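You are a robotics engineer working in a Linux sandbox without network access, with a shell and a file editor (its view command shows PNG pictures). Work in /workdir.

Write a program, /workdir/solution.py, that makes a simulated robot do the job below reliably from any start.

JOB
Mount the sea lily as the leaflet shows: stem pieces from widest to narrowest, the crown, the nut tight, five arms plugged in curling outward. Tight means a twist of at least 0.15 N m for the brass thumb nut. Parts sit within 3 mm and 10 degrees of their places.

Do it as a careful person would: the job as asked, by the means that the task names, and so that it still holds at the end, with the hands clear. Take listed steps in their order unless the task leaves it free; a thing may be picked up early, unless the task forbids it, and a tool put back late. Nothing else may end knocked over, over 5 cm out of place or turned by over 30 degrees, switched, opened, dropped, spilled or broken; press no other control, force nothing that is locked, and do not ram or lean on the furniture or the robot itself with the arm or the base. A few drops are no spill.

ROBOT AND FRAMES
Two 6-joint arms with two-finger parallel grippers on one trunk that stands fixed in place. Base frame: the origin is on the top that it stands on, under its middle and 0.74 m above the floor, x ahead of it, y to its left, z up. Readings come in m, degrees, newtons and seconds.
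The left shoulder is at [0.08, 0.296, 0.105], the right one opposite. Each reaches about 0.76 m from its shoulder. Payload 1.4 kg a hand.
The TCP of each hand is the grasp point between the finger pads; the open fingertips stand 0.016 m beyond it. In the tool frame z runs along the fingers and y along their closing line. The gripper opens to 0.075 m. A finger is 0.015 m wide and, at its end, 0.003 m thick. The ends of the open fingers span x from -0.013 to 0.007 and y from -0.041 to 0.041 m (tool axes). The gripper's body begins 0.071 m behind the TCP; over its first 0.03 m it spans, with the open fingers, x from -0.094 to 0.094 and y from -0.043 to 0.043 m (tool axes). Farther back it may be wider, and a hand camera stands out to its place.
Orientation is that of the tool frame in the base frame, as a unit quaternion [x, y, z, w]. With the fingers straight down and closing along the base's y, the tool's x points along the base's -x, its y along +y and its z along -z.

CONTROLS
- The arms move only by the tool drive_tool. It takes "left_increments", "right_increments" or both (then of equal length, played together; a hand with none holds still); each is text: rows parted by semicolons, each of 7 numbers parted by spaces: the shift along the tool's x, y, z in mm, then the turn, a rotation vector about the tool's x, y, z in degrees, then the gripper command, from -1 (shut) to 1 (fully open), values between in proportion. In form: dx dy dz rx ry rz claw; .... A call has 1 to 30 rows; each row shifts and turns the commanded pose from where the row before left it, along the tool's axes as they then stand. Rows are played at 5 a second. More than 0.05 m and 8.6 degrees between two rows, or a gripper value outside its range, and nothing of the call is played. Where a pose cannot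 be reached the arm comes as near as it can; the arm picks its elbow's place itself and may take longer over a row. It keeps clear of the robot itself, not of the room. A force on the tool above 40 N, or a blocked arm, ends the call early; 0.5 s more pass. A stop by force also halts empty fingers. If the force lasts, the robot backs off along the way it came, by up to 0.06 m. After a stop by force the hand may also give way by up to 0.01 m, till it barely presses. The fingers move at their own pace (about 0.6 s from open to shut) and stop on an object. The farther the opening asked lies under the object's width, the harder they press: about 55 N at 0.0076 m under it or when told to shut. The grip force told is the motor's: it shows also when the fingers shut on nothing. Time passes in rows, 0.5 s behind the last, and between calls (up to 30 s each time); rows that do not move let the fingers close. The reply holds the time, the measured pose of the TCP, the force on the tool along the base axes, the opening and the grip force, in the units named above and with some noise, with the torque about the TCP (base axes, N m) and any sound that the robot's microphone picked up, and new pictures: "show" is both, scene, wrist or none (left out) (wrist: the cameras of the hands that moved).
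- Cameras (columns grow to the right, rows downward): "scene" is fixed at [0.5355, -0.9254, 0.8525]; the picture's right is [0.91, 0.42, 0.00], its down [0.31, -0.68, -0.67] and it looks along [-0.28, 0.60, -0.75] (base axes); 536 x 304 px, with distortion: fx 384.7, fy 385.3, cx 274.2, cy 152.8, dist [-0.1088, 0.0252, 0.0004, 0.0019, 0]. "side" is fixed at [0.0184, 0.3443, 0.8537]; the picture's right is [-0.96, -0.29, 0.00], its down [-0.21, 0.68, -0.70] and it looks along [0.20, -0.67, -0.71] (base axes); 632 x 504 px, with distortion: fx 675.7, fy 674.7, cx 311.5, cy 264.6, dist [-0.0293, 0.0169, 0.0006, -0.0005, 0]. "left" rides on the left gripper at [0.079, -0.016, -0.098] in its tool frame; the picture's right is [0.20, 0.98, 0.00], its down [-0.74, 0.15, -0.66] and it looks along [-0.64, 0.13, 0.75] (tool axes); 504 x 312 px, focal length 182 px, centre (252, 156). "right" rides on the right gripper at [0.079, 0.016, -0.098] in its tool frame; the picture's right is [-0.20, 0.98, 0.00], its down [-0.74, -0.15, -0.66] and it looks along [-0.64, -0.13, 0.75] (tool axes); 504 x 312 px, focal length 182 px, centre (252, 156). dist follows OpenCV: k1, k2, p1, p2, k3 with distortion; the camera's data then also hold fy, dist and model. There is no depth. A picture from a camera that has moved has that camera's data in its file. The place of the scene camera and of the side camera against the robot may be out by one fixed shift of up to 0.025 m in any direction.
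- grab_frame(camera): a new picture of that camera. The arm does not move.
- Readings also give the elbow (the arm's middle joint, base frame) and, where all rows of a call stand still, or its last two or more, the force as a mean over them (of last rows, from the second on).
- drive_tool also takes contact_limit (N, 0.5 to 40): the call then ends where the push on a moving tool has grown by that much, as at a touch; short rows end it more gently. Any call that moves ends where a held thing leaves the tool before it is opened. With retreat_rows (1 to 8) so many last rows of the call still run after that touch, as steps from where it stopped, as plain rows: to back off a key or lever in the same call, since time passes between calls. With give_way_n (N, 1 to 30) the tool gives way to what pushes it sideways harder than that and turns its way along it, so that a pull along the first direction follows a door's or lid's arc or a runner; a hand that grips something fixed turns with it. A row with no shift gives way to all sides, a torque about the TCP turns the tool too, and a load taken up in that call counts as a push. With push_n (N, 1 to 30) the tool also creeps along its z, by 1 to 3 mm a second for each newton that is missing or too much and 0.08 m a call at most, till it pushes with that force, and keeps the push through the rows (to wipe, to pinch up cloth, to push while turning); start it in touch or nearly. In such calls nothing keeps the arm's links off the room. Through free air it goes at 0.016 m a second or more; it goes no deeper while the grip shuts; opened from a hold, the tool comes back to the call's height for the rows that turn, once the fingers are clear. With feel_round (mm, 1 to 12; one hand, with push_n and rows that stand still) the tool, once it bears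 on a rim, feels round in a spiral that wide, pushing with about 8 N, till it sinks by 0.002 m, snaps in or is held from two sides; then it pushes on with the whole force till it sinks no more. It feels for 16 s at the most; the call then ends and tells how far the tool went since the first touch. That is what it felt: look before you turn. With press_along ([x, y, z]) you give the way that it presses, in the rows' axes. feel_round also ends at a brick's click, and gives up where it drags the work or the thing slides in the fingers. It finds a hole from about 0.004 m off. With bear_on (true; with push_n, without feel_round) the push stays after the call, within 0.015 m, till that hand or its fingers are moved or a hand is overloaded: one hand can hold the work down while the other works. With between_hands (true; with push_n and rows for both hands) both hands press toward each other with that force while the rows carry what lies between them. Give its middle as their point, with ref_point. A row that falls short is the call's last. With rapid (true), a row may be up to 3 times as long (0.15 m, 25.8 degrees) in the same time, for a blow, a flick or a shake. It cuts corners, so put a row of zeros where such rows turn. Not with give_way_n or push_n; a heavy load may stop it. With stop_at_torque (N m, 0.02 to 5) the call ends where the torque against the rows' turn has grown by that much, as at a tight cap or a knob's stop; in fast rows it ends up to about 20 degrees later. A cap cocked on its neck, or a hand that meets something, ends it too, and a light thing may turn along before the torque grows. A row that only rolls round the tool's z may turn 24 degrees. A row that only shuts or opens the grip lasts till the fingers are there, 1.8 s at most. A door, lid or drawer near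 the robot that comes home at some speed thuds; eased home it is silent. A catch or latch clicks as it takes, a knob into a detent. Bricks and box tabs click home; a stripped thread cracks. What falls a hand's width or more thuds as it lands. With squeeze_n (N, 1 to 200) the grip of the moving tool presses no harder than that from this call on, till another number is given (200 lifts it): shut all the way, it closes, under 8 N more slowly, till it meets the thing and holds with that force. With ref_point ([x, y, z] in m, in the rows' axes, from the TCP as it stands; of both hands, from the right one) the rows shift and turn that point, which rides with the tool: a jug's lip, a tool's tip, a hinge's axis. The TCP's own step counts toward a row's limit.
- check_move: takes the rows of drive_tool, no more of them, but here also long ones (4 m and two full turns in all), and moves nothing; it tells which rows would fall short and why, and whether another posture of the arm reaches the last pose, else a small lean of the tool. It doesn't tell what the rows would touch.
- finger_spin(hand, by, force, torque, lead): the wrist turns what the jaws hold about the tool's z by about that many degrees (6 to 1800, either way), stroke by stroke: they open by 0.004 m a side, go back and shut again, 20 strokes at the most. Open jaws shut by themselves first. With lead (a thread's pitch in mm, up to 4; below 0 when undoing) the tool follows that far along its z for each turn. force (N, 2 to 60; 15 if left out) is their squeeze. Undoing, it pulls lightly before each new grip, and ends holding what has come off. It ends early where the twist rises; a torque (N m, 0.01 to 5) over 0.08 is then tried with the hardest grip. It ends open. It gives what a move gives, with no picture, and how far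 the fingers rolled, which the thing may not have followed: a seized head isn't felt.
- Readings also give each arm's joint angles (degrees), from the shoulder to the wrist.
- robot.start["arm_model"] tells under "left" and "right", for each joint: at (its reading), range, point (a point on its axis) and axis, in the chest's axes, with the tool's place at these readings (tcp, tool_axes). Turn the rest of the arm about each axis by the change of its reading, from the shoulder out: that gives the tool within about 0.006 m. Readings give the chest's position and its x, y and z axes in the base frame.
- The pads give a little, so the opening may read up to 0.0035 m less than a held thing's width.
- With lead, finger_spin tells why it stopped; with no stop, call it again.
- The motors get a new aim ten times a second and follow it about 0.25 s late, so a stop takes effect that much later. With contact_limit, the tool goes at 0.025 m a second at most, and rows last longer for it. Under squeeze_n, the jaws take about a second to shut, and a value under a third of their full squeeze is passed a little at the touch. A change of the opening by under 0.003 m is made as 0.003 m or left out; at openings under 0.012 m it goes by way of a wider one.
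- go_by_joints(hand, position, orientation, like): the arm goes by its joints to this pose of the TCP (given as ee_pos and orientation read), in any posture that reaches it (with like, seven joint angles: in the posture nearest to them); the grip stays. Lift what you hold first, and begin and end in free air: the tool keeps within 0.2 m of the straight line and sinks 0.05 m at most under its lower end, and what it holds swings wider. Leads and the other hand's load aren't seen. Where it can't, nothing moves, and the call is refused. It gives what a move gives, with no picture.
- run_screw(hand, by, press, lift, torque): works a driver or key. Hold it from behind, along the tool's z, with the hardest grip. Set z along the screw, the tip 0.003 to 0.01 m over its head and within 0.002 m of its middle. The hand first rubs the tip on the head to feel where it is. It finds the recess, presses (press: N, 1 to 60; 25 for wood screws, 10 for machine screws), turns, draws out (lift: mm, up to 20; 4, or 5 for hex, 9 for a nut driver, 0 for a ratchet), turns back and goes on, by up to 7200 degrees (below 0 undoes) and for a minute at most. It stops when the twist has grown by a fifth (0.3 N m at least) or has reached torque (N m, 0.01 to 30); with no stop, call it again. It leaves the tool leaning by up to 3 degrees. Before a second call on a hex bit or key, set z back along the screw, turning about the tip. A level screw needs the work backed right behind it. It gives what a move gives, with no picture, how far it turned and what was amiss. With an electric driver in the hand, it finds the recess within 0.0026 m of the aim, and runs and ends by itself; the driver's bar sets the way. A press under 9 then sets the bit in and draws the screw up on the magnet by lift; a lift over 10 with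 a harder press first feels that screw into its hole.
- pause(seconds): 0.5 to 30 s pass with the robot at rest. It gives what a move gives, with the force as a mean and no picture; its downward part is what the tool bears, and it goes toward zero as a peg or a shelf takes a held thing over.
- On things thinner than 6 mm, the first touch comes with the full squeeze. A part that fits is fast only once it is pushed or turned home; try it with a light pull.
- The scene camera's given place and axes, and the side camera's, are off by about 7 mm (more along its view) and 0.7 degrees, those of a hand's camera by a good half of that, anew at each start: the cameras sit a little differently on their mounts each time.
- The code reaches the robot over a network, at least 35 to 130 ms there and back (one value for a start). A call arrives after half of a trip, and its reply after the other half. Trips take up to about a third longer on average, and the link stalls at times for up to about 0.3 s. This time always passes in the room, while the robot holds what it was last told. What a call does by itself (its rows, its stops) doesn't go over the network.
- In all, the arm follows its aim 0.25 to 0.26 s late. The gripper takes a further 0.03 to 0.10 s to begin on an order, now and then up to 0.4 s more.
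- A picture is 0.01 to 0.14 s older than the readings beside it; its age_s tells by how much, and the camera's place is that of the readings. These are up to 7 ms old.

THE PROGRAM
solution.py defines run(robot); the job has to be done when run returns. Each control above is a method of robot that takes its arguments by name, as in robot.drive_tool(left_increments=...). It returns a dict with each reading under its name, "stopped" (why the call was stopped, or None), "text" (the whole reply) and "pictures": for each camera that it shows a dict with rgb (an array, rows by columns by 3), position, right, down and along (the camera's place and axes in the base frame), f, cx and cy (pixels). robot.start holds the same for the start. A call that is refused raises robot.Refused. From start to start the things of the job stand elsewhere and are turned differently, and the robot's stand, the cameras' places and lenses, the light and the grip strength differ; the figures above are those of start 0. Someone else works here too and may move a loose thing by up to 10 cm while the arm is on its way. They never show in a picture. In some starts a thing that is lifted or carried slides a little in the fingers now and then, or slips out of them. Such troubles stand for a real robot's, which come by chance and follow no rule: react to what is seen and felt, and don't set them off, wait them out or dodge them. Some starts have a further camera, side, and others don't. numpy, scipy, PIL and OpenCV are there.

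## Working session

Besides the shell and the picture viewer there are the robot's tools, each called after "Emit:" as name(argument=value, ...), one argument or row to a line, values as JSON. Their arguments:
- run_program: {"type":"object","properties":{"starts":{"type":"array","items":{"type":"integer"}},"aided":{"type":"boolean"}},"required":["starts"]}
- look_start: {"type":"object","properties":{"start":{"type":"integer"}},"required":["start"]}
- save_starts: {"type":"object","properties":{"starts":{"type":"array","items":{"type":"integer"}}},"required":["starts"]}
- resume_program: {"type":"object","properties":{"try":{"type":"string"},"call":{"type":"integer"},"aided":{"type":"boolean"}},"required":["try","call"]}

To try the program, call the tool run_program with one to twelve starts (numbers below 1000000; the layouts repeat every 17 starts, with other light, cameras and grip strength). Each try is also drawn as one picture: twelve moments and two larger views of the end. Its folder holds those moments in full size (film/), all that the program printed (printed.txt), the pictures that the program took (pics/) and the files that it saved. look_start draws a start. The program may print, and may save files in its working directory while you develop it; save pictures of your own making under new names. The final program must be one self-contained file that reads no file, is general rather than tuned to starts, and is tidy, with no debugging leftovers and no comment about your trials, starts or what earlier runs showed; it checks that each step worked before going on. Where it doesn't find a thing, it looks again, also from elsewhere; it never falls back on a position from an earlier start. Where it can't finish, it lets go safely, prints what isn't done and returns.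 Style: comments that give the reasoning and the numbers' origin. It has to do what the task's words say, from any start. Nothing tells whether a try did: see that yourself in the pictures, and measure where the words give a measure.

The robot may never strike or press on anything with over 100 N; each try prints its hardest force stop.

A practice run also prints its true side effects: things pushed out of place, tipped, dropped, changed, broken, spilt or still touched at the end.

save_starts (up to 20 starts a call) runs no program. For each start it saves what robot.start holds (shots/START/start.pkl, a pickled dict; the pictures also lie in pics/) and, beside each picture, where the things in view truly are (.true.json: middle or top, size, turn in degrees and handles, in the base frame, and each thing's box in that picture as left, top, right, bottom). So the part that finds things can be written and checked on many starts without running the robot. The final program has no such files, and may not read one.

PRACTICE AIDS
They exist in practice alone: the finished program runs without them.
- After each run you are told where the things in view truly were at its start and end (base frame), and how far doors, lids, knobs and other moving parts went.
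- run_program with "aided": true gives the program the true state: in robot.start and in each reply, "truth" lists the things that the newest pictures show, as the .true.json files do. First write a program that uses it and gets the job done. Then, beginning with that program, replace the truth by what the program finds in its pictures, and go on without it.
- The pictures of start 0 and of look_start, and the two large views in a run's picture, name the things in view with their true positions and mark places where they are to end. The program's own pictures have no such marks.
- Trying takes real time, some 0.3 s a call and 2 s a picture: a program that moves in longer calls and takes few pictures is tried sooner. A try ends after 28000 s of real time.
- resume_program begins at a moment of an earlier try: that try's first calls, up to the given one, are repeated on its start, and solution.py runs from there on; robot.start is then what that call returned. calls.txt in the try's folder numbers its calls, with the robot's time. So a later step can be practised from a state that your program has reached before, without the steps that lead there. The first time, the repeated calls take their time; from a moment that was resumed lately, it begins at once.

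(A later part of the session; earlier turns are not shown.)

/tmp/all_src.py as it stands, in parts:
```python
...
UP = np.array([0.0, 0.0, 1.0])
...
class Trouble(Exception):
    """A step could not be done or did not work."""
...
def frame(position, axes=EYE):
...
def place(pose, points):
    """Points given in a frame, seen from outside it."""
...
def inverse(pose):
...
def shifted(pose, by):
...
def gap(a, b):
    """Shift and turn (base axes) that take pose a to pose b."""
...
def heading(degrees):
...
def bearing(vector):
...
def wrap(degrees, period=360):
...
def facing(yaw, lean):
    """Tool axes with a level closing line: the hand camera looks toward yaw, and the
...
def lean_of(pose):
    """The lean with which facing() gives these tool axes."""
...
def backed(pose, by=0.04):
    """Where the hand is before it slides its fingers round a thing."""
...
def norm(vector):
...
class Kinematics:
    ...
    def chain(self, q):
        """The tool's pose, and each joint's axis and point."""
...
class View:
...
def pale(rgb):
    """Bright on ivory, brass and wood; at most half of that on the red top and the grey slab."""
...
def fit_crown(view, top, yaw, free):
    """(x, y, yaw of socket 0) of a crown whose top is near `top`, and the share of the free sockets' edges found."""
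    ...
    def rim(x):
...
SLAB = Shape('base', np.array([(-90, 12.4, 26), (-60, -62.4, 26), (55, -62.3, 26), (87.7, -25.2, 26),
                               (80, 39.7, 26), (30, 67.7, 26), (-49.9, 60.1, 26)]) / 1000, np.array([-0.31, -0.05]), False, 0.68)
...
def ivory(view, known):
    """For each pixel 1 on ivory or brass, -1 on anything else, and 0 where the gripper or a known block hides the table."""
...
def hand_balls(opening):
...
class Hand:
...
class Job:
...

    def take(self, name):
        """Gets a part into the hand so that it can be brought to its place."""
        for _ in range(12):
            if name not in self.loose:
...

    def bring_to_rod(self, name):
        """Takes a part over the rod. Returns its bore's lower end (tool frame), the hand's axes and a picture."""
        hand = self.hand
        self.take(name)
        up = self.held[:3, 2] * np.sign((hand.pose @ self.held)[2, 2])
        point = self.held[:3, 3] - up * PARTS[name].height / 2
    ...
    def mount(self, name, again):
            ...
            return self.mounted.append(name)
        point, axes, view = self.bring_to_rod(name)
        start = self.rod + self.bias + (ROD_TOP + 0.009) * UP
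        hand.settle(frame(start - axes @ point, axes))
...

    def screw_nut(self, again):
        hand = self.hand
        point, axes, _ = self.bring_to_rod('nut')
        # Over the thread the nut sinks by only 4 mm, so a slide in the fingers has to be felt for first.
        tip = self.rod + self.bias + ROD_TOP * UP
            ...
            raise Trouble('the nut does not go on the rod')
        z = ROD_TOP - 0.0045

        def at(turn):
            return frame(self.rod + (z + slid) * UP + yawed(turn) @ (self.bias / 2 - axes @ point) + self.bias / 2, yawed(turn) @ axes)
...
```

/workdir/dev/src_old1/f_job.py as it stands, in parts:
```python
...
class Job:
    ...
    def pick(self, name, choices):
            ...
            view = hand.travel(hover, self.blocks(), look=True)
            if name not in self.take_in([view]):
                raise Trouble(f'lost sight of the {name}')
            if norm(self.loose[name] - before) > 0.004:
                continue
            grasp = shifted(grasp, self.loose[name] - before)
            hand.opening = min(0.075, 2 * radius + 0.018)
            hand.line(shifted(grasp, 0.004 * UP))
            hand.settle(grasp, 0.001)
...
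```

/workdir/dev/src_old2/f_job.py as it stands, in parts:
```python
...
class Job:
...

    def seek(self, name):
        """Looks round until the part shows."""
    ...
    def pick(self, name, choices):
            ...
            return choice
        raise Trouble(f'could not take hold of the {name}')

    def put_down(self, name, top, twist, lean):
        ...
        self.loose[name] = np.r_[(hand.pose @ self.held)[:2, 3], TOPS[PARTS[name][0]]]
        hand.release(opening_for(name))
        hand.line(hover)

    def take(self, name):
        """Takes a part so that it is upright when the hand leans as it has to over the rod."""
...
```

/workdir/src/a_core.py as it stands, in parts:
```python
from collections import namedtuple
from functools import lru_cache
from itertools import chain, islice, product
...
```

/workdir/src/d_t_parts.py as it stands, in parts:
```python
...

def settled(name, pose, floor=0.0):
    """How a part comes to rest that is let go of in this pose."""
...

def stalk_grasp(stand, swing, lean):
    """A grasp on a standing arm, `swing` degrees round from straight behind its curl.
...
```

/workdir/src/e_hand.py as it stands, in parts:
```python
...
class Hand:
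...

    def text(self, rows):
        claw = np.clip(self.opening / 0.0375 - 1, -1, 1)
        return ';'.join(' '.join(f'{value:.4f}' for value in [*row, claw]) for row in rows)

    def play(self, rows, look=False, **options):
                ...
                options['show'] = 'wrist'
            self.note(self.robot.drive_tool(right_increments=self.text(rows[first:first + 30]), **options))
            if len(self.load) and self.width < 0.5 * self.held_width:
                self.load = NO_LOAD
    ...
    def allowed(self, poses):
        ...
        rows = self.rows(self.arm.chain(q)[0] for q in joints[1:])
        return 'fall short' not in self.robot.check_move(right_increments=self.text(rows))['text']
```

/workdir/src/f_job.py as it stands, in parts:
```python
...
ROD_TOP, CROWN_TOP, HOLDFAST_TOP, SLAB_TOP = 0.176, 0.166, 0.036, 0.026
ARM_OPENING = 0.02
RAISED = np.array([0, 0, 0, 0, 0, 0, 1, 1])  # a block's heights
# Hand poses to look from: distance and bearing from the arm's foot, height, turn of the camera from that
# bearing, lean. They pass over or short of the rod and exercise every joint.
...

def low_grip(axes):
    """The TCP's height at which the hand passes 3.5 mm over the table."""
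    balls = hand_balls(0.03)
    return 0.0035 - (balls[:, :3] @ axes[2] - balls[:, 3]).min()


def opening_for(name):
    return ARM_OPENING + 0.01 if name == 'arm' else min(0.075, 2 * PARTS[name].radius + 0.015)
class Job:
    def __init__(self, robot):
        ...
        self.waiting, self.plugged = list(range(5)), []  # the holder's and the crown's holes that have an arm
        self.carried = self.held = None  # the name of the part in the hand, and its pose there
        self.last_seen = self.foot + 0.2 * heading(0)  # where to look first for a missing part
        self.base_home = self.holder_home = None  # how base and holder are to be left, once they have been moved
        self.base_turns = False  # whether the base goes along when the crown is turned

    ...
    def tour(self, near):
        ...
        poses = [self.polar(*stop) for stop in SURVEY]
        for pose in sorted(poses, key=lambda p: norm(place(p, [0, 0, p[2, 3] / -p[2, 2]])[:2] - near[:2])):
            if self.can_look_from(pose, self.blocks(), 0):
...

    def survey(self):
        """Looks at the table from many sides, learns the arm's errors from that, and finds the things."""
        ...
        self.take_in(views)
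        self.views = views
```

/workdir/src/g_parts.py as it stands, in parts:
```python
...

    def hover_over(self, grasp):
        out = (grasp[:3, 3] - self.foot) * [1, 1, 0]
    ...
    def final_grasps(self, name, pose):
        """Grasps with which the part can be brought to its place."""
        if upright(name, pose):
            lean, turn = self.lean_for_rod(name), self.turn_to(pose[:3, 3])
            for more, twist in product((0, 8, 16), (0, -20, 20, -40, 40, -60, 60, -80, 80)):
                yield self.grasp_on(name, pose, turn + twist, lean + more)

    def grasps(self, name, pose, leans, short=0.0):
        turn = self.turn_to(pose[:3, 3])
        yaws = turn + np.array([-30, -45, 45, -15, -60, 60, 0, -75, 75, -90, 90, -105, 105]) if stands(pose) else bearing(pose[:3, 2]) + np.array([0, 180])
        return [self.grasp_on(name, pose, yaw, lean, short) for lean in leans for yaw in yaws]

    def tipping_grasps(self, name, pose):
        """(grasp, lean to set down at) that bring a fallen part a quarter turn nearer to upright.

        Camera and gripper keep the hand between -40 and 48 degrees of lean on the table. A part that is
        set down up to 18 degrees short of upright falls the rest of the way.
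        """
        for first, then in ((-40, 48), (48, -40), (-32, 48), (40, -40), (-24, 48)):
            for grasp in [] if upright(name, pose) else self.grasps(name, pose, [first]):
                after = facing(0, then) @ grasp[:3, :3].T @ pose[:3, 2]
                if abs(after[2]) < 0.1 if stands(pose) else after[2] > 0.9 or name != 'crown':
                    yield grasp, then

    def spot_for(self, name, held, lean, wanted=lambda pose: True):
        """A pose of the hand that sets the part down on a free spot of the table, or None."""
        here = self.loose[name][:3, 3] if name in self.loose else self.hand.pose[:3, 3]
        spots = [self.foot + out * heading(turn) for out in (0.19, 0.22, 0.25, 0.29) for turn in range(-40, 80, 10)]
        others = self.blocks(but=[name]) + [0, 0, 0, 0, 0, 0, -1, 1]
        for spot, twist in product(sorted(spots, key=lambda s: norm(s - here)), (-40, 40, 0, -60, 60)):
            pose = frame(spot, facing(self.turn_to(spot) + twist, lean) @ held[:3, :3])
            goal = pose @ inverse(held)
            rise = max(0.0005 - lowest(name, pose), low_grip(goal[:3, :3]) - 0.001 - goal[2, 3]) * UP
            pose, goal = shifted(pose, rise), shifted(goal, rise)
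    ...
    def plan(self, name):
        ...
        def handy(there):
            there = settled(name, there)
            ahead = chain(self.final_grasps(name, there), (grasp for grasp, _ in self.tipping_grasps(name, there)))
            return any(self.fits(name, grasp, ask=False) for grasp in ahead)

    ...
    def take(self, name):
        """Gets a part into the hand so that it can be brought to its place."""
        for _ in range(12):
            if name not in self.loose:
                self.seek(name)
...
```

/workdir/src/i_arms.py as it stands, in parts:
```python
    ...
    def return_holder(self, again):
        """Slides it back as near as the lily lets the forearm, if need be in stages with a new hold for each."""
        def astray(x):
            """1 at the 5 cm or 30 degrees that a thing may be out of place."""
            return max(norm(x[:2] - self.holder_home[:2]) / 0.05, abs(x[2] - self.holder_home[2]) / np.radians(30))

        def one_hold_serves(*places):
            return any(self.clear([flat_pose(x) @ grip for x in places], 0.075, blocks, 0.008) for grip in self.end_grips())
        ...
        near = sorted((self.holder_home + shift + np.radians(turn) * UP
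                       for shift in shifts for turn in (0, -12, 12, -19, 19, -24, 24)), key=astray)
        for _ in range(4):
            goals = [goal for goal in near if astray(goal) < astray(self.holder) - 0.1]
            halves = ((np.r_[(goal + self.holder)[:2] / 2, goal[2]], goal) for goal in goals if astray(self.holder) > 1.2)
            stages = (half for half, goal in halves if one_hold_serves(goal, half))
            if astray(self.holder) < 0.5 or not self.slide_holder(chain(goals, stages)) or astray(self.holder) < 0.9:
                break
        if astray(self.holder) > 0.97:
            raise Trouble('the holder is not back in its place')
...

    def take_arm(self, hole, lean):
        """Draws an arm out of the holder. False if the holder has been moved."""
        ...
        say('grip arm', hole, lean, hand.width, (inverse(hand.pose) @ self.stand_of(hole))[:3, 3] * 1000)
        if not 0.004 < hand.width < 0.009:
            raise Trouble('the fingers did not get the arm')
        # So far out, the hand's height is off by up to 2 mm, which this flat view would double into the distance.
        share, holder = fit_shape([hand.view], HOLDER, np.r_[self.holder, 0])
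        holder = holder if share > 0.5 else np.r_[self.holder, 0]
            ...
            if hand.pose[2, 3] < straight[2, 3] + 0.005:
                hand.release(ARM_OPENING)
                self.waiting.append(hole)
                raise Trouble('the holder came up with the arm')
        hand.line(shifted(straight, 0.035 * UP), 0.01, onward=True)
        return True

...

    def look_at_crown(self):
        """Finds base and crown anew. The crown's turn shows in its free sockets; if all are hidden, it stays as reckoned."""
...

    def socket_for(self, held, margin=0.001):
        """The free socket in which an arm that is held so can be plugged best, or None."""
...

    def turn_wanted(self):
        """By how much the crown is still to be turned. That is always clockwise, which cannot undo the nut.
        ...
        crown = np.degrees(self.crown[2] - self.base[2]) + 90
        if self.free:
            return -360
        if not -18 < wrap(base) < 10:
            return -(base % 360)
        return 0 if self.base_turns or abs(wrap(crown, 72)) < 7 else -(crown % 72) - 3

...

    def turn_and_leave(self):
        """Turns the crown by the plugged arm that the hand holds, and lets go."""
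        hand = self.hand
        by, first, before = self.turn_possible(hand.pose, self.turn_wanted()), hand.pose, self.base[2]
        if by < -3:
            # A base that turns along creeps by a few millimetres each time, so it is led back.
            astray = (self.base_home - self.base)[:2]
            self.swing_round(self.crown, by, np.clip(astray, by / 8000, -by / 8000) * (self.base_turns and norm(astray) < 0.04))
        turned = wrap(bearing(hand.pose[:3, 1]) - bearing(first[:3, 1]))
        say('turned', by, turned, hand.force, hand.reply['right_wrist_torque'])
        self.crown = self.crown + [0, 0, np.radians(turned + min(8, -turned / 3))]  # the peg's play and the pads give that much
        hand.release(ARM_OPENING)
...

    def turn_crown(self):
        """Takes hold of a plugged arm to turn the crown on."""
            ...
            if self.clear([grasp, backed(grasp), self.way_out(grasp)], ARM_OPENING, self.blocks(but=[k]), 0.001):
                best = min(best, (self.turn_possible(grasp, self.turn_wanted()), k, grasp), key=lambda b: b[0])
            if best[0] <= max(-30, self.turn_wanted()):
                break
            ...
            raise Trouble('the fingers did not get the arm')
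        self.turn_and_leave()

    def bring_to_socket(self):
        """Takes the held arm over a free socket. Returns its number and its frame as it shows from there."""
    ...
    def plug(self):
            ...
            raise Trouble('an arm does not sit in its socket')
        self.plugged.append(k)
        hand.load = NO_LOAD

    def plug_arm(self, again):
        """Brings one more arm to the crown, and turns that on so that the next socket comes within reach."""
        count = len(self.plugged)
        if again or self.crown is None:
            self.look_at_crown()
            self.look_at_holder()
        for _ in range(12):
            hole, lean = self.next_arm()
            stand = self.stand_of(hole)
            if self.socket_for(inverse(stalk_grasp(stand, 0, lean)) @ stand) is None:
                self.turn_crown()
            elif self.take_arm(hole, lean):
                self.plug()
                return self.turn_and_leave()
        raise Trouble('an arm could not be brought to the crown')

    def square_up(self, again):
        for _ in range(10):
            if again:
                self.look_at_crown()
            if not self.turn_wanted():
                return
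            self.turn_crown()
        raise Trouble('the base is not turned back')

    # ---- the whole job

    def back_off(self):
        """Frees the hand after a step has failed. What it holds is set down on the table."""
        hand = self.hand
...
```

```bash
cd /workdir && cp -r src /tmp/src_bak && cat dev/ed.py && cat > /tmp/e1.py <<'EOF'
exec(open('dev/ed.py').read())
edit('src/d_t_parts.py',
(('def settled(','def stalk_grasp('),'''def lies_flat(pose):
    """Whether an arm lies on its side on the table."""
    return abs(pose[2, 1]) > 0.99 and pose[2, 3] < 0.008


def settled(name, pose):
    """How a part comes to rest on the table that is let go of in this pose."""
    axis = UP * np.sign(pose[2, 2]) if stands(pose) and name != 'arm' else heading(bearing(pose[:3, 2]))
    across = UP * np.copysign(1, pose[2, 1]) if name == 'arm' else heading(bearing(axis) + 90)
    pose = frame(pose[:3, 3], np.c_[np.cross(across, axis), across, axis])
    return shifted(pose, -lowest(name, pose) * UP)


def waist(name, pose):
    """Where a loose part is best gripped, and the way that its axis runs there.

    That is the crown's rim, 8 mm under the top of what stands, and the middle of what lies.
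    """
    if name == 'arm':
        low, high = place(pose, ARM[[6, 7], :3])
        return (low + high) / 2, high - low
    end = 1 if name == 'crown' else round(pose[2, 2])
    return place(pose, end * (PARTS[name].height / 2 - 0.008) * UP), pose[:3, 2]


'''))
edit('src/f_job.py',
(('    def seek(','    def hover_over('),'''    def make_out(self, name, views, near, within):
        """(score, pose) of a part that lies about, whichever way up; see fit_fallen()."""
        known = self.blocks(but=['slab', name])
        return fit_fallen(name, [(view, ivory(view, known)) for view in views], self.floor_at, near, within)

    def inspect(self, name, near):
        """Looks closely from two sides for a part that is thought to lie in about this pose. False if it is not there."""
        point, views = waist(name, near)[0], []
        self.hand.opening = 0.075
        for twists in ((-30, -15, -45, 0), (30, 15, 45, 60)):
            views += filter(None, [self.look_at(point, (0.17, 0.2, 0.25, 0.3), twists, (28, 35, 42, 50))])
            if name in self.take_in(views):
                return True
        score, pose = self.make_out(name, views, frame(point), 0.05) if views else (0, near)
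        say('inspect', name, len(views), score, pose[:3, 3] * 1000, pose[2, :3])
        if score > 0.55:
            self.loose[name] = pose
        return score > 0.55

    def seek(self, name):
        """Looks round until the part shows upright. Else it has fallen, and the likeliest blots get a closer look."""
        self.hand.opening, views = 0.075, []
        for view in self.tour(self.last_seen):
            if name in self.take_in([view]):
                return
            views.append(view)
        guesses = [self.make_out(name, [view], frame(ahead_of(view.tool)), 0.18) for view in views]
        for _ in range(4):
            score, best = max(guesses, key=lambda guess: guess[0], default=(0, None))
            if score < 0.3:
                break
            if self.inspect(name, best):
                return
            guesses = [(score, pose) for score, pose in guesses if norm(waist(name, pose)[0] - waist(name, best)[0]) > 0.04]
        raise Trouble(f'the {name} is nowhere to be seen')

    def grasp_on(self, name, pose, yaw, lean, short=0.0):
        """A grasp across a loose part. The TCP stays `short` of its waist. For a thin arm the fingertips skim the table."""
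        axes = facing(yaw, lean)
        at = waist(name, pose)[0] - short * axes[:, 2]
        return frame([*at[:2], max(at[2], lowest(name, pose) + low_grip(axes, name))], axes)

'''),
('''def low_grip(axes):
    """The TCP's height at which the hand passes 3.5 mm over the table."""
    balls = hand_balls(0.03)
    return 0.0035 - (balls[:, :3] @ axes[2] - balls[:, 3]).min()
''','''def low_grip(axes, name):
    """The TCP's height at which the hand passes 3.5 mm over the table, or skims it for a thin arm."""
    balls = hand_balls(0.03)
    return (0.0005 if name == 'arm' else 0.0035) - (balls[:, :3] @ axes[2] - balls[:, 3]).min()


def ahead_of(pose):
    """The spot of the table that the fingers point at."""
    return place(pose, [0, 0, pose[2, 3] / -pose[2, 2]])
'''),
(" For a thin arm the fingertips skim the table.\"\"\"",'"""'),
("key=lambda p: norm(place(p, [0, 0, p[2, 3] / -p[2, 2]])[:2] - near[:2])):","key=lambda pose: norm(ahead_of(pose)[:2] - near[:2])):"),
(('''        if upright(name, pose):
            lean, turn = self.lean_for_rod''','    def spot_for('),'''        if upright(name, pose):
            lean, turn = self.lean_for_rod(name), self.turn_to(pose[:3, 3])
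            for more, twist in product((0, 8, 16), (0, -20, 20, -40, 40, -60, 60, -80, 80)):
                yield self.grasp_on(name, pose, turn + twist, lean + more)
        elif name == 'arm' and lies_flat(pose):
            # The arm is upright when the hand leans a quarter turn farther out.
            for lean in (-40, -33):
                yield self.grasp_on(name, pose, bearing(-waist(name, pose)[1]), lean)

    def grasps(self, name, pose, leans, short=0.0):
        yaws = self.turn_to(pose[:3, 3]) + np.array([-30, -45, 45, -15, -60, 60, 0, -75, 75, -90, 90, -105, 105])
        if not stands(pose):
            yaws = bearing(waist(name, pose)[1]) + np.array([0, 180])
        return [self.grasp_on(name, pose, yaw, lean, short) for lean in leans for yaw in yaws]

    def tipping_grasps(self, name, pose):
        """(grasp, lean to set down at) that stand a fallen part up, or put a crown that is upside down on its rim.

        Camera and gripper keep the hand between -40 and 48 degrees of lean on the table. A part that is
        set down up to 20 degrees short of upright falls the rest of the way.
        """
        if name == 'arm' or upright(name, pose):
            return
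        leans = np.arange(-40, 49, 4)
        for grasp in self.grasps(name, pose, (-10, 20, -40, 48, -32, 40, -24)):
            rise = np.array([facing(0, lean)[2] @ grasp[:3, :3].T @ pose[:3, 2] for lean in leans])
            rise = rise if name == 'crown' else abs(rise)
            if rise.max() > (-0.1 if stands(pose) else 0.94):
                yield grasp, leans[rise.argmax()]

'''),
("(-40, 40, 0, -60, 60)):\n            pose = frame(spot, facing(self.turn_to(spot) + twist, lean) @ held[:3, :3])",
 "(-40, 40, 0, -60, 60, -100, 100)):\n            pose = frame([0, 0, 0], facing(self.turn_to(spot) + twist, lean) @ held[:3, :3])\n            pose = shifted(pose, spot - waist(name, pose)[0])"),
("low_grip(goal[:3, :3]) - 0.001 - goal[2, 3])","low_grip(goal[:3, :3], name) - 0.001 * (name != 'arm') - goal[2, 3])"),
('''            ahead = chain(self.final_grasps(name, there), (grasp for grasp, _ in self.tipping_grasps(name, there)))
''','''            ahead = chain(self.final_grasps(name, there), (grasp for grasp, _ in self.tipping_grasps(name, there)))
'''),
('''        if name not in self.take_in([view]):
            say('not seen', name)
            del self.loose[name]
            return False
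''','''        if name not in self.take_in([view]):
            score, self.loose[name] = self.make_out(name, [view], before, 0)
            say('not seen', name, score, gap(before, self.loose[name]) * 1000)
            if score < 0.5:
                del self.loose[name]
                return False
'''),
('''        hand.release(opening_for(name))
        hand.line(self.hover_over(goal))
''','''        hand.release(opening_for(name))
        hand.line(self.hover_over(goal))
        self.last_seen = goal[:3, 3]
'''),
(("        for _ in range(12):\n            if name not in self.loose:","        raise Trouble(f'could not take hold"),'''        for _ in range(16):
            if name not in self.loose:
                self.seek(name)
            self.hand.grip(opening_for(name))
            pose, (grasp, goal) = self.loose[name], self.plan(name)
            say('plan', name, self.loose[name][:3, 3] * 1000, self.twist_of(grasp), lean_of(grasp), None if goal is None else (goal[:3, 3] * 1000, self.twist_of(goal), lean_of(goal)))
            if name == 'arm' and goal is None and self.socket_for(inverse(grasp) @ pose) is None:
                self.turn_crown()
            elif self.pick(name, grasp):
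                if goal is None:
                    return
                self.put_down(goal)
                if not upright(name, pose) and not self.inspect(name, self.loose[name]):
                    del self.loose[name]
'''))
EOF
python3 /tmp/e1.py; grep -n "low_grip\|settled(" src/*.py; cat /tmp/b.py | head -30
```

```text
def edit(p,*pairs):
    p='/workdir/'+p;s=open(p).read()
    for a,b in pairs:
        if isinstance(a,tuple): a=s[s.index(a[0]):s.index(a[1],s.index(a[0])+1) if a[1] else None]
        assert s.count(a)==1,(p,a,s.count(a))
        s=s.replace(a,b)
    open(p,'w').write(s)
src/d_t_parts.py:56:def settled(name, pose):
src/f_job.py:20:def low_grip(axes):
src/g_parts.py:16:        return frame([*at[:2], max(at[2], floor + low_grip(axes))], axes)
src/g_parts.py:76:            rise = max(0.0005 - lowest(name, pose), low_grip(goal[:3, :3]) - 0.001 - goal[2, 3]) * UP
src/g_parts.py:91:            there = settled(name, there)
src/g_parts.py:141:        self.loose[name] = settled(name, hand.pose @ self.held)
exec(open('/workdir/dev/off.py').read())
def fake(self,goals,wanted=lambda g:True):
    t=time.time();plan=self.plan_slide(goals,wanted)
    print('  [%.1fs]'%(time.time()-t),None if plan is None else (plan[0]-self.holder,plan[3],round(lean_of(plan[1]))),end='')
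    if plan is None: return False
    if self.holder_home is None: self.holder_home=self.holder
    self.holder=np.array(plan[0]);return True
Job.slide_holder=fake;Job.look_at_holder=lambda s:None
rng=np.random.default_rng(int(sys.argv[1]) if len(sys.argv)>1 else 0)
for run in ['022_start%d'%k for k in range(6)]+['024_start%d'%k for k in range(6,14)]+['030_start%d'%k for k in (14,15,16)]:
    job=restore(None,run,'survey');hand=job.hand;job.loose={};job.mounted=list(PARTS);job.plugged=[];job.holder_home=None
    job.holder=find_shape(job.views,HOLDER,job.foot+0.48*heading(-18),0.24)
    job.holder[2] = np.radians(job.turn_to(job.holder) + wrap(np.degrees(job.holder[2]) - job.turn_to(job.holder), 180))
    job.crown=job.base.copy()
    if len(sys.argv)>1:
        outline = np.array([(x, y, 0.02) for x in np.linspace(-0.09, 0.09, 9) for y in (-0.03, 0.03)])
        h0,b0=job.holder,job.base
        while 1:
            d=0.09*heading(rng.uniform(0,360));job.holder,job.base=(h0+d,b0) if rng.random()<0.5 else (h0,b0+d)
            if clearance(np.c_[place(flat_pose(job.holder),outline),0*outline[:,0]],job.blocks(but=['holder']))>0.005: break
        job.crown=job.base.copy();print(job.holder-h0,job.base-b0,end='')
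    job.waiting=list(range(5));print(run,end='')
    try:
        while job.waiting:
            hole,lean=job.next_arm();job.waiting.remove(hole);job.plugged=list(range(1,6-len(job.waiting)))[:4];job.crown[2]=np.radians(job.turn_to(job.rod)+12);job.plugged=[5-k for k in job.plugged];print('',lean,end='')
        job.plugged=list(range(5));job.return_holder(False)
    except Trouble as e: print(' ***',e,end='')
    print()Traceback (most recent call last):
  File "/tmp/e1.py", line 29, in <module>
    edit('src/f_job.py',
    ~~~~^^^^^^^^^^^^^^^^
    (('    def seek(','    def hover_over('),'''    def make_out(self, name, views, near, within):
    ^^^^^^^^^^^^^^^^^^^^^^^^^^^^^^^^^^^^^^^^^^^^^^^^^^^^^^^^^^^^^^^^^^^^^^^^^^^^^^^^^^^^^^^^^^^^^^
    ...<126 lines>...
                        del self.loose[name]
                        ^^^^^^^^^^^^^^^^^^^^
    '''))
    ^^^^^
  File "<string>", line 4, in edit
ValueError: substring not found
```

```bash
cd /workdir && cat > dev/ed.py <<'EOF'
import glob
def edit(*pairs):
    """each pair is applied in whichever source file holds it"""
    F={p:open(p).read() for p in sorted(glob.glob('/workdir/src/[a-z]_*.py'))}
    for a,b in (p for p in pairs if not isinstance(p,str)):
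        key=a[0] if isinstance(a,tuple) else a
        hit=[p for p in F if key in F[p]];assert len(hit)==1,(key,hit)
        s=F[hit[0]]
        if isinstance(a,tuple): a=s[s.index(a[0]):s.index(a[1],s.index(a[0])+1) if a[1] else None]
        assert s.count(a)==1,(a,s.count(a))
        F[hit[0]]=s.replace(a,b)
    for p in F: open(p,'w').write(F[p])
EOF
cp /tmp/src_bak/d_t_parts.py src/ && python3 /tmp/e1.py && cat > /tmp/e2.py <<'EOF'
exec(open('dev/ed.py').read())
edit(
(('    def look_at_crown(','    def socket_for('),'''    def shown(self, sockets, eye):
        """Those of the sockets that neither the nut nor another arm hides."""
        def hiding(k):
            nut = [*self.crown[:2], CROWN_TOP + 0.006, 0.0115]
            return np.vstack([nut] + [part_balls('arm', self.socket_of(other)) for other in self.plugged if other != k])

        return [k for k in sockets if self.crown is None or in_sight(self.socket_of(k)[:3, 3], eye, hiding(k), 0.0025)]

    def look_at_sockets(self, sockets, twists=(0, 15, -15, 30, -30, 45, -45, 60, -60)):
        """A picture that shows at least one of them, or None."""
        return self.look_at(self.rod + CROWN_TOP * UP, (0.18, 0.21, 0.24), twists, (42, 50, 58),
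                            liked=lambda eye: self.shown(sockets, eye))

    def look_at_crown(self, turned=0.0):
        """Finds base and crown anew, after the hand has swung round by `turned` with a plugged arm.

        The crown's turn shows in its free sockets; if all are hidden, it stays as reckoned.
        """
        before = self.base
        if not len(self.hand.load):
            self.hand.opening = ARM_OPENING
        view = self.look_at(self.rod + 0.07 * UP, (0.3, 0.33, 0.26), (0, -20, 20, -40, 40), (42, 50, 58))
        self.base = self.locate(SLAB, before, [view])
        say('base', (self.base - before) * [1000, 1000, 57.3], truth(self, 'base'))
        along = wrap(np.degrees(self.base[2] - before[2]))
        if turned < -25:
            self.base_turns = along < turned / 2
        if self.crown is not None:
            by = along if self.base_turns or not turned else turned + min(PLAY, -turned / 3)
            self.crown = np.r_[self.base[:2], self.crown[2] + np.radians(by)]
        for twists in ((0, 15, -15, 30, -30, 45, -45, 60, -60), (45, 30, 60), (-45, -30, -60)):
            view = self.look_at_sockets(self.free, twists)
            if view is not None and self.shown(self.free, view.eye):
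                yaw = None if self.crown is None else self.crown[2]
                crown, share = fit_crown(view, self.rod + CROWN_TOP * UP, yaw, self.shown(self.free, view.eye))
                say('crown', self.shown(self.free, view.eye), (crown[:2] - self.base[:2]) * 1000, np.degrees(crown[2]), None if self.crown is None else np.degrees(crown[2] - self.crown[2]), share, truth(self, 'crown'))
                if share > 0.6 and norm(crown[:2] - self.base[:2]) < 0.005:
                    self.crown = crown
                    return self.check_sockets(view)
        if self.crown is None:
            raise Trouble('could not make out the sockets of the crown')

    def check_sockets(self, view):
        """An arm has not stayed in if its socket shows as a hole, less than half as bright as the top on both sides."""
        for k in self.shown(self.unchecked, view.eye):
            spots = place(self.socket_of(k), np.array([(0, 0, 0), (0.0015, 0, 0), (0, 0.0048, 0), (0, -0.0048, 0)]))
            shade = pale(view.colours(spots))
            say('socket', k, shade[:2].mean() / shade[2:].min())
            self.unchecked.remove(k)
            if shade[:2].mean() < 0.45 * shade[2:].min():
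                say('ARM GONE', k)
                self.plugged.remove(k)

    def check_arms(self, again):
        for _ in range(3):
            view = self.look_at_sockets(self.unchecked)
            if view is not None:
                self.check_sockets(view)

'''),
('''            return -(base % 360)
        return 0 if''','''            return -(base % 360) - PLAY
        return 0 if'''),
('''    def turn_and_leave(self):
        """Turns the crown by the plugged arm that the hand holds, and lets go."""
        hand = self.hand
        by, first, before = self.turn_possible(hand.pose, self.turn_wanted()), hand.pose, self.base[2]
''','''    def turn_and_leave(self, most):
        """Turns the crown by the plugged arm that the hand holds, and lets go."""
        hand = self.hand
        by, first = self.turn_possible(hand.pose, most), hand.pose
'''),
(("        self.crown = self.crown + [0, 0, np.radians(turned","    def turn_crown("),'''        hand.release(ARM_OPENING)
        hand.line(self.way_out(hand.pose), 0.008)
        self.look_at_crown(turned)

'''),
("        self.turn_and_leave()\n\n    def bring_to_socket","        self.turn_and_leave(self.turn_wanted())\n\n    def bring_to_socket"),
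('''        self.plugged.append(k)
''','''        self.plugged.append(k)
        self.unchecked.append(k)
'''),
("ARM_OPENING = 0.02\n","ARM_OPENING = 0.02\nPLAY = 8  # degrees by which the hand swings round a plugged arm before the crown follows\n"),
("        self.carried = self.held = None","        self.unchecked = []  # the sockets that have not been in sight since they got their arms\n        self.carried = self.held = None"),
("    def take_arm(self, hole, lean):","    def take_arm(self, hole, lean, again):"),
('''        if not 0.004 < hand.width < 0.009:
            raise''','''        if not 0.004 < hand.width < 0.009:
            if again and hand.width < 0.002:
                self.waiting.remove(hole)
            raise'''),
(('    def plug_arm(','    def square_up('),'''    def plug_arm(self, again):
        """Brings an arm from the holder to the crown, and turns that on so that the next socket comes within reach."""
        if again or self.crown is None:
            self.look_at_crown()
            if not len(self.hand.load):
                self.look_at_holder()
        for _ in range(12):
            if len(self.hand.load):
                self.plug()
                return self.turn_and_leave(self.turn_wanted())
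            if not self.waiting:
                return
            hole, lean = self.next_arm()
            stand = self.stand_of(hole)
            if self.socket_for(inverse(stalk_grasp(stand, 0, lean)) @ stand) is None:
                self.turn_crown()
            else:
                self.take_arm(hole, lean, again)
        raise Trouble('an arm could not be brought to the crown')

    def plug_fallen_arm(self, again):
        """It is held across its curl and by the very fingertips, which is no hold to turn the crown by."""
        self.look_at_crown()
        if not len(self.hand.load):
            self.take('arm')
        self.plug()
        self.turn_and_leave(0)

'''),
(('    def back_off(',None),'''    def back_off(self, keep):
        """Frees the hand after a step has failed. Unless it is to `keep` what it holds, it sets that down on the table."""
        hand = self.hand
        if len(hand.load):
            hand.line(shifted(hand.pose, 0.03 * UP), 0.008, shake=0.5)
            if keep:
                return
            goals = (self.spot_for(self.carried, self.held, lean_of(hand.pose) - less) for less in (0, 10, 20))
            goal = next((goal for goal in goals if goal is not None), None)
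            if goal is not None:
                return self.put_down(goal)
        self.let_go()

    def let_go(self):
        hand = self.hand
        if hand.width > 0.002:  # fingers that shut on nothing may be between two things, and stay shut
            hand.release(max(hand.width + 0.012, ARM_OPENING))
        if clearance(hand.balls(hand.q), self.blocks()) < 0.012:
            ways = [self.way_out(hand.pose), shifted(hand.pose, 0.03 * UP), backed(hand.pose), shifted(hand.pose, 0.012 * UP)]
            hand.line(next((way for way in ways if hand.joints_for(way, hand.q) is not None), hand.pose), 0.008)
        hand.robot.pause(seconds=3)  # what has fallen may still roll

    def attempt(self, step, *what, tries=4):
        """Does a step, if need be several times over. False if it fails each time."""
        for count in range(tries):
            try:
                step(*what, count > 0)
                return True
            except Trouble as trouble:
                self.troubles.append(str(trouble))
                say('TROUBLE', trouble)
                save(self, 'trouble%d' % (len(self.hand.robot.log) - 1))
            try:
                self.back_off(keep=self.carried == 'arm' and count < tries - 1)
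            except Trouble as trouble:
                say('TROUBLE in back_off', trouble)
                self.let_go()
        return False

    def park(self, again):
        self.hand.travel(self.polar(*SURVEY[6 if again else 0]), self.blocks())

    def build(self):
        if (self.attempt(self.survey, tries=2) and all(self.attempt(self.mount, name) for name in list(PARTS)[:-1])
                and self.attempt(self.screw_nut)):
            save(self, 'tight')
            self.finish()
        self.attempt(self.park)

    def finish(self):
        """Plugs the arms in, and puts base and holder back as they were."""
        self.base_home = self.base if self.base_home is None else self.base_home
        for _ in range(2):
            for _ in range(8):
                fallen = len(self.free) > len(self.waiting)
                if not (fallen and self.attempt(self.plug_fallen_arm, tries=2) or self.waiting and self.attempt(self.plug_arm)):
                    break
                save(self, 'arm%d' % len(self.plugged))
            count = len(self.plugged)
            self.attempt(self.square_up)
            self.attempt(self.check_arms)
            if len(self.plugged) == count:
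                break
        self.attempt(self.return_holder)
        say('DONE', self.unchecked, np.degrees(wrap(self.base[2] - self.base_home[2], 2 * np.pi)), wrap(np.degrees(self.crown[2] - self.base[2]) + 90, 72))

    def undone(self):
        missing = [f'the {name} is not mounted' for name in PARTS if name not in self.mounted]
        if self.free:
            missing.append(f'{len(self.free)} of the arms are not plugged in')
        for name, x, home in (('base', self.base, self.base_home), ('holder', self.holder, self.holder_home)):
            if home is not None and astray(x, home) > 1:
                missing.append(f'the {name} is not back in its place')
        return missing


def run(robot):
    job = Job(robot)
    job.build()
    if job.undone():
        print('Not done: ' + '; '.join(job.undone()) + '. Troubles: ' + '; '.join(dict.fromkeys(job.troubles)) + '.')
    else:
        print('The sea lily is mounted.')
'''),
('''        def astray(x):
            """1 at the 5 cm or 30 degrees that a thing may be out of place."""
            return max(norm(x[:2] - self.holder_home[:2]) / 0.05, abs(x[2] - self.holder_home[2]) / np.radians(30))

''','''        def off(x):
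            return astray(x, self.holder_home)

'''),
("for turn in (0, -12, 12, -19, 19, -24, 24)), key=astray)","for turn in (0, -12, 12, -19, 19, -24, 24)), key=off)"),
("if astray(goal) < astray(self.holder) - 0.1]","if off(goal) < off(self.holder) - 0.1]"),
("for goal in goals if astray(self.holder) > 1.2)","for goal in goals if off(self.holder) > 1.2)"),
("if astray(self.holder) < 0.5 or not self.slide_holder(chain(goals, stages)) or astray(self.holder) < 0.9:","if off(self.holder) < 0.5 or not self.slide_holder(chain(goals, stages)) or off(self.holder) < 0.9:"),
("if astray(self.holder) > 0.97:","if off(self.holder) > 0.97:"),
('''            astray = (self.base_home - self.base)[:2]
            self.swing_round(self.crown, by, np.clip(astray, by / 8000, -by / 8000) * (self.base_turns and norm(astray) < 0.04))''',
'''            back = (self.base_home - self.base)[:2]
            self.swing_round(self.crown, by, np.clip(back, by / 8000, -by / 8000) * (self.base_turns and norm(back) < 0.04))'''),
('def opening_for(','''def astray(x, home):
    """1 at the 5 cm or 30 degrees that a thing may be out of place."""
    return max(norm(x[:2] - home[:2]) / 0.05, abs(wrap(np.degrees(x[2] - home[2]))) / 30)


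def opening_for('''),
("        self.base_turns = False  #","        self.troubles = []\n        self.base_turns = False  #"),
("    def survey(self):","    def survey(self, again):"),
("        self.views = views\n","        self.views = views\n        save(self, 'survey')\n"),
('''        if self.free:
            return -360
''','''        if self.free and not last:
            return -360
'''),
("    def turn_wanted(self):","    def turn_wanted(self, last=False):"),
("    def turn_crown(self):","    def turn_crown(self, most=-360):"),
("(self.turn_possible(grasp, self.turn_wanted()), k, grasp)","(self.turn_possible(grasp, most), k, grasp)"),
("max(-30, self.turn_wanted())","max(-30, most)"),
("        self.turn_and_leave(self.turn_wanted())\n\n    def bring_to_socket","        self.turn_and_leave(most)\n\n    def bring_to_socket"),
('''        for _ in range(10):
            if again:
                self.look_at_crown()
            if not self.turn_wanted():
                return
            self.turn_crown()
''','''        if again:
            self.look_at_crown()
        for _ in range(12):
            if not self.plugged or not self.turn_wanted(last=True):
                return
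            self.turn_crown(self.turn_wanted(last=True))
'''),
('''            self.note(self.robot.drive_tool(right_increments=self.text(rows[first:first + 30]), **options))
''','''            self.note(self.call('drive_tool', rows[first:first + 30], **options))
'''),
('''    def text(self, rows):
        claw = np.clip(self.opening / 0.0375 - 1, -1, 1)
        return ';'.join(' '.join(f'{value:.4f}' for value in [*row, claw]) for row in rows)
''','''    def call(self, control, rows, **options):
        claw = np.clip(self.opening / 0.0375 - 1, -1, 1)
        text = ';'.join(' '.join(f'{value:.4f}' for value in [*row, claw]) for row in rows)
        try:
            return getattr(self.robot, control)(right_increments=text, **options)
        except self.robot.Refused as refusal:
            raise Trouble(f'the robot refused a move ({refusal})') from refusal
'''),
("self.robot.check_move(right_increments=self.text(rows))['text']","self.call('check_move', rows)['text']"),
)
EOF
python3 /tmp/e2.py; grep -n "Slipped" src/*.py; sed -n '/^def calibrate/,$p' src/b_view.py | head -30
```

```text
src/a_core.py:19:class Slipped(Trouble):
src/e_hand.py:98:                raise Slipped('a part slipped out of the fingers')
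def calibrate(model, views, marks=(), rounds=20):
    """Bundle adjustment: moves the room's spots, the cameras and the arm's errors until all agree.

    marks are (height, track) of spots whose height over the table is known; they level the frame.
    Returns the spots that are well placed, and the median misfit in pixels.
    """
    tracks = feature_tracks(views) + [track for _, track in marks]
    spots = np.array([triangulate(views, track) for track in tracks])
    n, m, p = len(views), len(spots), len(model.x)
    first = spots.copy()
    hold = np.full((m, 3), 0.25)  # a weak tie keeps far spots from running away
    for k, (height, _) in enumerate(marks, m - len(marks)):
        first[k, 2], hold[k, 2] = height, 1 / 0.0002 ** 2
    cam = np.array([i for track in tracks for i, _ in track])
    spot = np.array([k for k, track in enumerate(tracks) for _ in track])
    seen = np.array([at for track in tracks for _, at in track])
    trust = np.tile([1 / 0.0003 ** 2] * 3 + [1 / np.radians(0.05) ** 2] * 3, n)  # how well the model holds
    f, centre = views[0].f, views[0].centre

    def expected(x):
        mount = model.mount(x)
        return [model.tool(v.q, v.side, x) @ mount for v in views]

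    for turn in range(rounds):
        if turn % 7 == 0:
            now = expected(model.x)
            slope = np.array([np.concatenate([gap(a, b) for a, b in zip(now, expected(model.x + 1e-5 * e))])
                              for e in np.eye(p)]).T / 1e-5
        poses = np.array([v.pose for v in views])
        axes, arm = poses[cam, :3, :3], spots[spot] - poses[cam, :3, 3]
```

```bash
cd /workdir && head -22 src/a_core.py && cat > /tmp/e3.py <<'EOF'
exec(open('dev/ed.py').read())
edit(
('''class Slipped(Trouble):
    """The hand has lost what it held."""


''',''),
("raise Slipped(","raise Trouble("),
('''    def take(self, name):
        """Gets a part into the hand so that it can be brought to its place."""
''','''    def take(self, name, anew):
        """Gets a part into the hand so that it can be brought to its place. `anew`: what is known of it may be wrong."""
        if anew and name in self.loose:
            self.last_seen = self.loose.pop(name)[:3, 3]
'''),
("self.take('arm')","self.take('arm', True)"),
("    def bring_to_rod(self, name):","    def bring_to_rod(self, name, again):"),
("        self.take(name)\n","        self.take(name, again)\n"),
("self.bring_to_rod(name)\n","self.bring_to_rod(name, again)\n"),
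(("    def screw_nut(","        # Over the thread"),'''    def feel_for_nut(self):
        """Takes hold of a nut that is already on the thread. Returns as set_nut_on(), or None if there is none."""
        hand, axes = self.hand, facing(self.turn_to(self.rod), self.lean_for_rod('nut'))
        point, hand.opening = -low_grip(axes, 'nut') * axes[2], 0.04
        grasp = frame(self.rod + self.bias + (ROD_TOP - 0.0055) * UP - axes @ point, axes)
        hand.travel(shifted(grasp, 0.022 * UP), self.blocks())
        hand.line(grasp, 0.008)
        hand.settle(grasp)
        hand.grip(0)
        if abs(hand.width - 2 * PARTS['nut'].radius) < 0.003:
            return point, axes, 0
        hand.grip(0.04)
        hand.line(shifted(grasp, 0.022 * UP))
        return None

    def set_nut_on(self, again):
        """Returns the nut's underside (tool frame), the hand's axes, and how far the nut has slid down in the fingers."""
        hand = self.hand
        point, axes, _ = self.bring_to_rod('nut', again)
'''),
('''        z = ROD_TOP - 0.0045

''','''        return point, axes, slid

    def screw_nut(self, again):
        """Runs the nut down in strokes about the rod, until the twist has grown by nearly twice the 0.15 N m asked for."""
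        hand, z = self.hand, ROD_TOP - 0.0045
        point, axes, slid = again and self.feel_for_nut() or self.set_nut_on(again)

'''),
('''            except Trouble as trouble:
                self.troubles.append(str(trouble))
                say('TROUBLE', trouble)
''','''            except Exception as trouble:  # also a fit that breaks down on a poor picture
                self.troubles.append(str(trouble))
                say('TROUBLE', trouble if isinstance(trouble, Trouble) else _tb.format_exc()[-500:])
'''),
('''            try:
                self.back_off(keep=self.carried == 'arm' and count < tries - 1)
            except Trouble as trouble:
                say('TROUBLE in back_off', trouble)
                self.let_go()
''','''            self.back_off(keep=self.carried == 'arm' and count < tries - 1)
'''),
(('''        if len(hand.load):
            hand.line(shifted(hand.pose, 0.03 * UP), 0.008, shake=0.5)''','''        if hand.width > 0.002:  #'''),'''        with suppress(Trouble):
            if len(hand.load):
                hand.line(shifted(hand.pose, 0.03 * UP), 0.008, shake=0.5)
                goals = (self.spot_for(self.carried, self.held, lean_of(hand.pose) - less) for less in (0, 10, 20))
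                if keep:
                    return
                for goal in (goal for goal in goals if goal is not None):
                    return self.put_down(goal)
        with suppress(Trouble):
            self.let_go()

    def let_go(self):
        hand = self.hand
'''),
("from functools import","from contextlib import suppress\nfrom functools import"),
)
EOF
python3 /tmp/e3.py
cat > dev/x12.py <<'EOF'
_QUIET=('tap','stroke','grip','down','saved','at rod','mounted','more','near holder','over crown','turned','in','grip arm','crown','plan','stack','lifted','base','holder','nut touch','nut tight','curl','socket','regrip','drag','dragged')
EOF
dev/mk.sh dev/x12.py
cat > /tmp/mc.py <<'EOF'
exec(open('/workdir/dev/off.py').read())
def say(*a): pass
Hand.allowed=lambda s,p: True
rng=np.random.default_rng(1)
runs=['035_start%d'%k for k in (22,16,24,25,26)]+['034_start%d'%k for k in (14,2,4)]
for name,tilt in (('middling stem piece',0),('middling stem piece',90),('crown',42),('crown',180),('arm',90)):
  res=[];t=time.time()
  for run in runs:
    job=restore(None,run,'tight' if name=='arm' else 'survey');job.loose={}
    for _ in range(4):
        while 1:
            out,turn=rng.uniform(0.15,0.5),rng.uniform(-50,60);yaw=rng.uniform(-180,180)
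            R=yawed(turn+yaw)@rot(np.radians([0,tilt,0]))@yawed(rng.choice([90,-90]))
            p=frame(job.foot+out*heading(turn),R);p=shifted(p,-lowest(name,p)*UP)
            if clearance(part_balls(name,p)+[0,0,0.1,0],job.blocks(but=[name])+[0,0,0,0,0,0,-1,1])>0.005: break
        job.loose={name:p};n=0
        try:
            for n in range(1,6):
                g,goal=job.plan(name)
                if goal is None: break
                job.loose[name]=settled(name,goal@inverse(g)@job.loose[name])
            res.append(str(n))
        except Trouble: res.append('X%d(%.2f,%d,%d)'%(n,out,turn,yaw))
  print(name,tilt,'%.0fs'%(time.time()-t),*res)
EOF
timeout 560 python3 /tmp/mc.py
```

```text
from collections import namedtuple
from functools import lru_cache
from itertools import chain, islice, product

import cv2
import numpy as np
from scipy.linalg import block_diag
from scipy.ndimage import gaussian_filter1d, maximum_filter1d
from scipy.spatial.transform import Rotation

UP = np.array([0.0, 0.0, 1.0])
EYE = np.eye(3)


class Trouble(Exception):
    """A step could not be done or did not work."""


class Slipped(Trouble):
    """The hand has lost what it held."""


middling stem piece 0 1s 1 1 1 1 1 1 1 1 1 2 1 2 1 1 1 1 1 1 1 1 1 1 X1(0.33,36,-73) 1 1 1 1 1 1 1 1 1
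middling stem piece 90 2s 2 2 2 2 2 2 2 3 2 2 2 2 X1(0.46,-3,-150) 2 2 2 2 2 2 2 2 X1(0.37,-22,-36) 2 2 2 2 2 3 2 2 2 2
crown 42 2s 2 2 2 2 2 X1(0.43,1,-81) 2 2 2 2 X1(0.40,45,-162) 2 2 2 2 2 2 2 2 2 2 2 2 2 2 2 X1(0.44,52,144) 2 2 2 2 2
crown 180 7s 3 3 3 3 3 3 3 3 3 3 3 3 3 3 3 3 3 3 3 3 3 3 3 3 3 3 3 4 3 3 3 3
arm 90 2s 1 2 2 1 X1(0.23,26,-133) 2 2 1 2 2 1 2 2 2 2 2 2 2 2 2 2 2 1 2 2 2 2 1 2 2 2 X1(0.29,47,56)
```

Emit:
run_program(
  starts=[35],
)

```text
start 35: the program ran to its end; ended at 1280 s after 513 calls; force stops 0; side effects: none; picture: runs/039_start35/film.png
truly, at the start (base frame, m): sea lily base middle [0.358, -0.306, 0.088], turned -45.0 degrees; widest stem piece middle [0.246, -0.226, 0.01], turned -60.0 degrees; wide stem piece middle [0.213, -0.091, 0.01], turned -57.0 degrees; middling stem piece middle [0.137, -0.18, 0.01], turned -26.0 degrees; narrow stem piece middle [0.184, -0.149, 0.01], turned -31.0 degrees; narrowest stem piece middle [0.331, -0.144, 0.01], turned -51.0 degrees; sea lily crown middle [0.357, -0.532, 0.015], turned -53.0 degrees; feathery arm middle [0.466, -0.42, 0.056], turned 53.0 degrees; feathery arm middle [0.493, -0.44, 0.056], turned 53.0 degrees; feathery arm middle [0.52, -0.46, 0.056], turned 53.0 degrees; feathery arm middle [0.547, -0.48, 0.056], turned 53.0 degrees; feathery arm middle [0.575, -0.501, 0.056], turned 53.0 degrees; brass thumb nut middle [0.304, -0.422, 0.006], turned -101.0 degrees; sea lily leaflet middle [0.49, -0.017, 0.133], turned -41.0 degrees; arm holder middle [0.509, -0.475, 0.011], turned -37.0 degrees
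truly, at the end (base frame, m): sea lily base middle [0.367, -0.301, 0.088], turned -38.0 degrees; widest stem piece middle [0.365, -0.304, 0.046], turned -80.0 degrees; wide stem piece middle [0.365, -0.304, 0.066], turned -127.0 degrees; middling stem piece middle [0.365, -0.304, 0.086], turned -43.0 degrees; narrow stem piece middle [0.365, -0.304, 0.106], turned -82.0 degrees; narrowest stem piece middle [0.365, -0.304, 0.126], turned -79.0 degrees; sea lily crown middle [0.365, -0.304, 0.151], turned -40.0 degrees; feathery arm middle [0.404, -0.295, 0.201], turned 14.0 degrees; feathery arm middle [0.368, -0.264, 0.201], turned 86.0 degrees; feathery arm middle [0.328, -0.29, 0.201], turned 158.0 degrees; feathery arm middle [0.34, -0.334, 0.201], turned -130.0 degrees; feathery arm middle [0.385, -0.338, 0.201], turned -58.0 degrees; brass thumb nut middle [0.365, -0.304, 0.172], turned -95.0 degrees; sea lily leaflet middle [0.49, -0.017, 0.133], turned -41.0 degrees; arm holder middle [0.508, -0.475, 0.011], turned -36.0 degrees
[38 112] moved wide stem piece [-90.86  25.74  -0.  ]
[291 734]    >> drive_tool {'stop_at_torque': 0.2} stopped in row 10 (right hand): the torque grew by the amount asked
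[512 1277] DONE [] 6.321 -0.5923
The sea lily is mounted.
```

```bash
cd /workdir && cat > dev/drop.py <<'EOF'

_QUIET=('tap','stroke','grip','down','saved','at rod','mounted','more','near holder','over crown','turned','in','grip arm','crown','stack','lifted','base','holder','nut touch','nut tight','curl','socket','regrip','drag','dragged','plan')
_travel=Hand.travel;_J=[];_DROPS=[]
def _drop_travel(hand,pose,blocks,look=False):
    job=_J[0]
    key=job.carried if job.carried!='arm' else len(job.waiting)
    if not(len(hand.load) and key in _DROPS and pose[2,3]>0.17): return _travel(hand,pose,blocks,look)
    _DROPS.remove(key);dice=np.random.default_rng(int(abs(hand.q[0])*1e6))
    way=hand.route(hand.joints_for(pose),blocks,0.015,400)
    path=[hand.arm.chain(q)[0] for a,b in zip(way,way[1:]) for q in hand.paced(a,b,blocks)]
    rows=hand.rows(path)+[[0]*6]*3;n=dice.integers(1,max(2,int(_SHARE*len(rows))))
    while n>25: hand.play(rows[:20]);rows=rows[20:];n-=20
    c=(hand.width+0.008)/0.0375-1
    t=';'.join(' '.join('%.4f'%v for v in [*r,-1 if i<n else c]) for i,r in enumerate(rows[:n+3]))
    hand.note(hand.robot.drive_tool(right_increments=t));hand.grip(0)
Hand.travel=_drop_travel
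EOF
cat dev/drop.py - > dev/x15.py <<'EOF'
_SHARE=0.8
def run(robot):
    job=Job(robot);_J.append(job);_DROPS.extend(['wide stem piece','narrowest stem piece','crown','nut'])
    Job.finish=lambda s:None
    job.build();print(job.undone())
EOF
dev/mk.sh dev/x15.py
```

```text
(no output)
```

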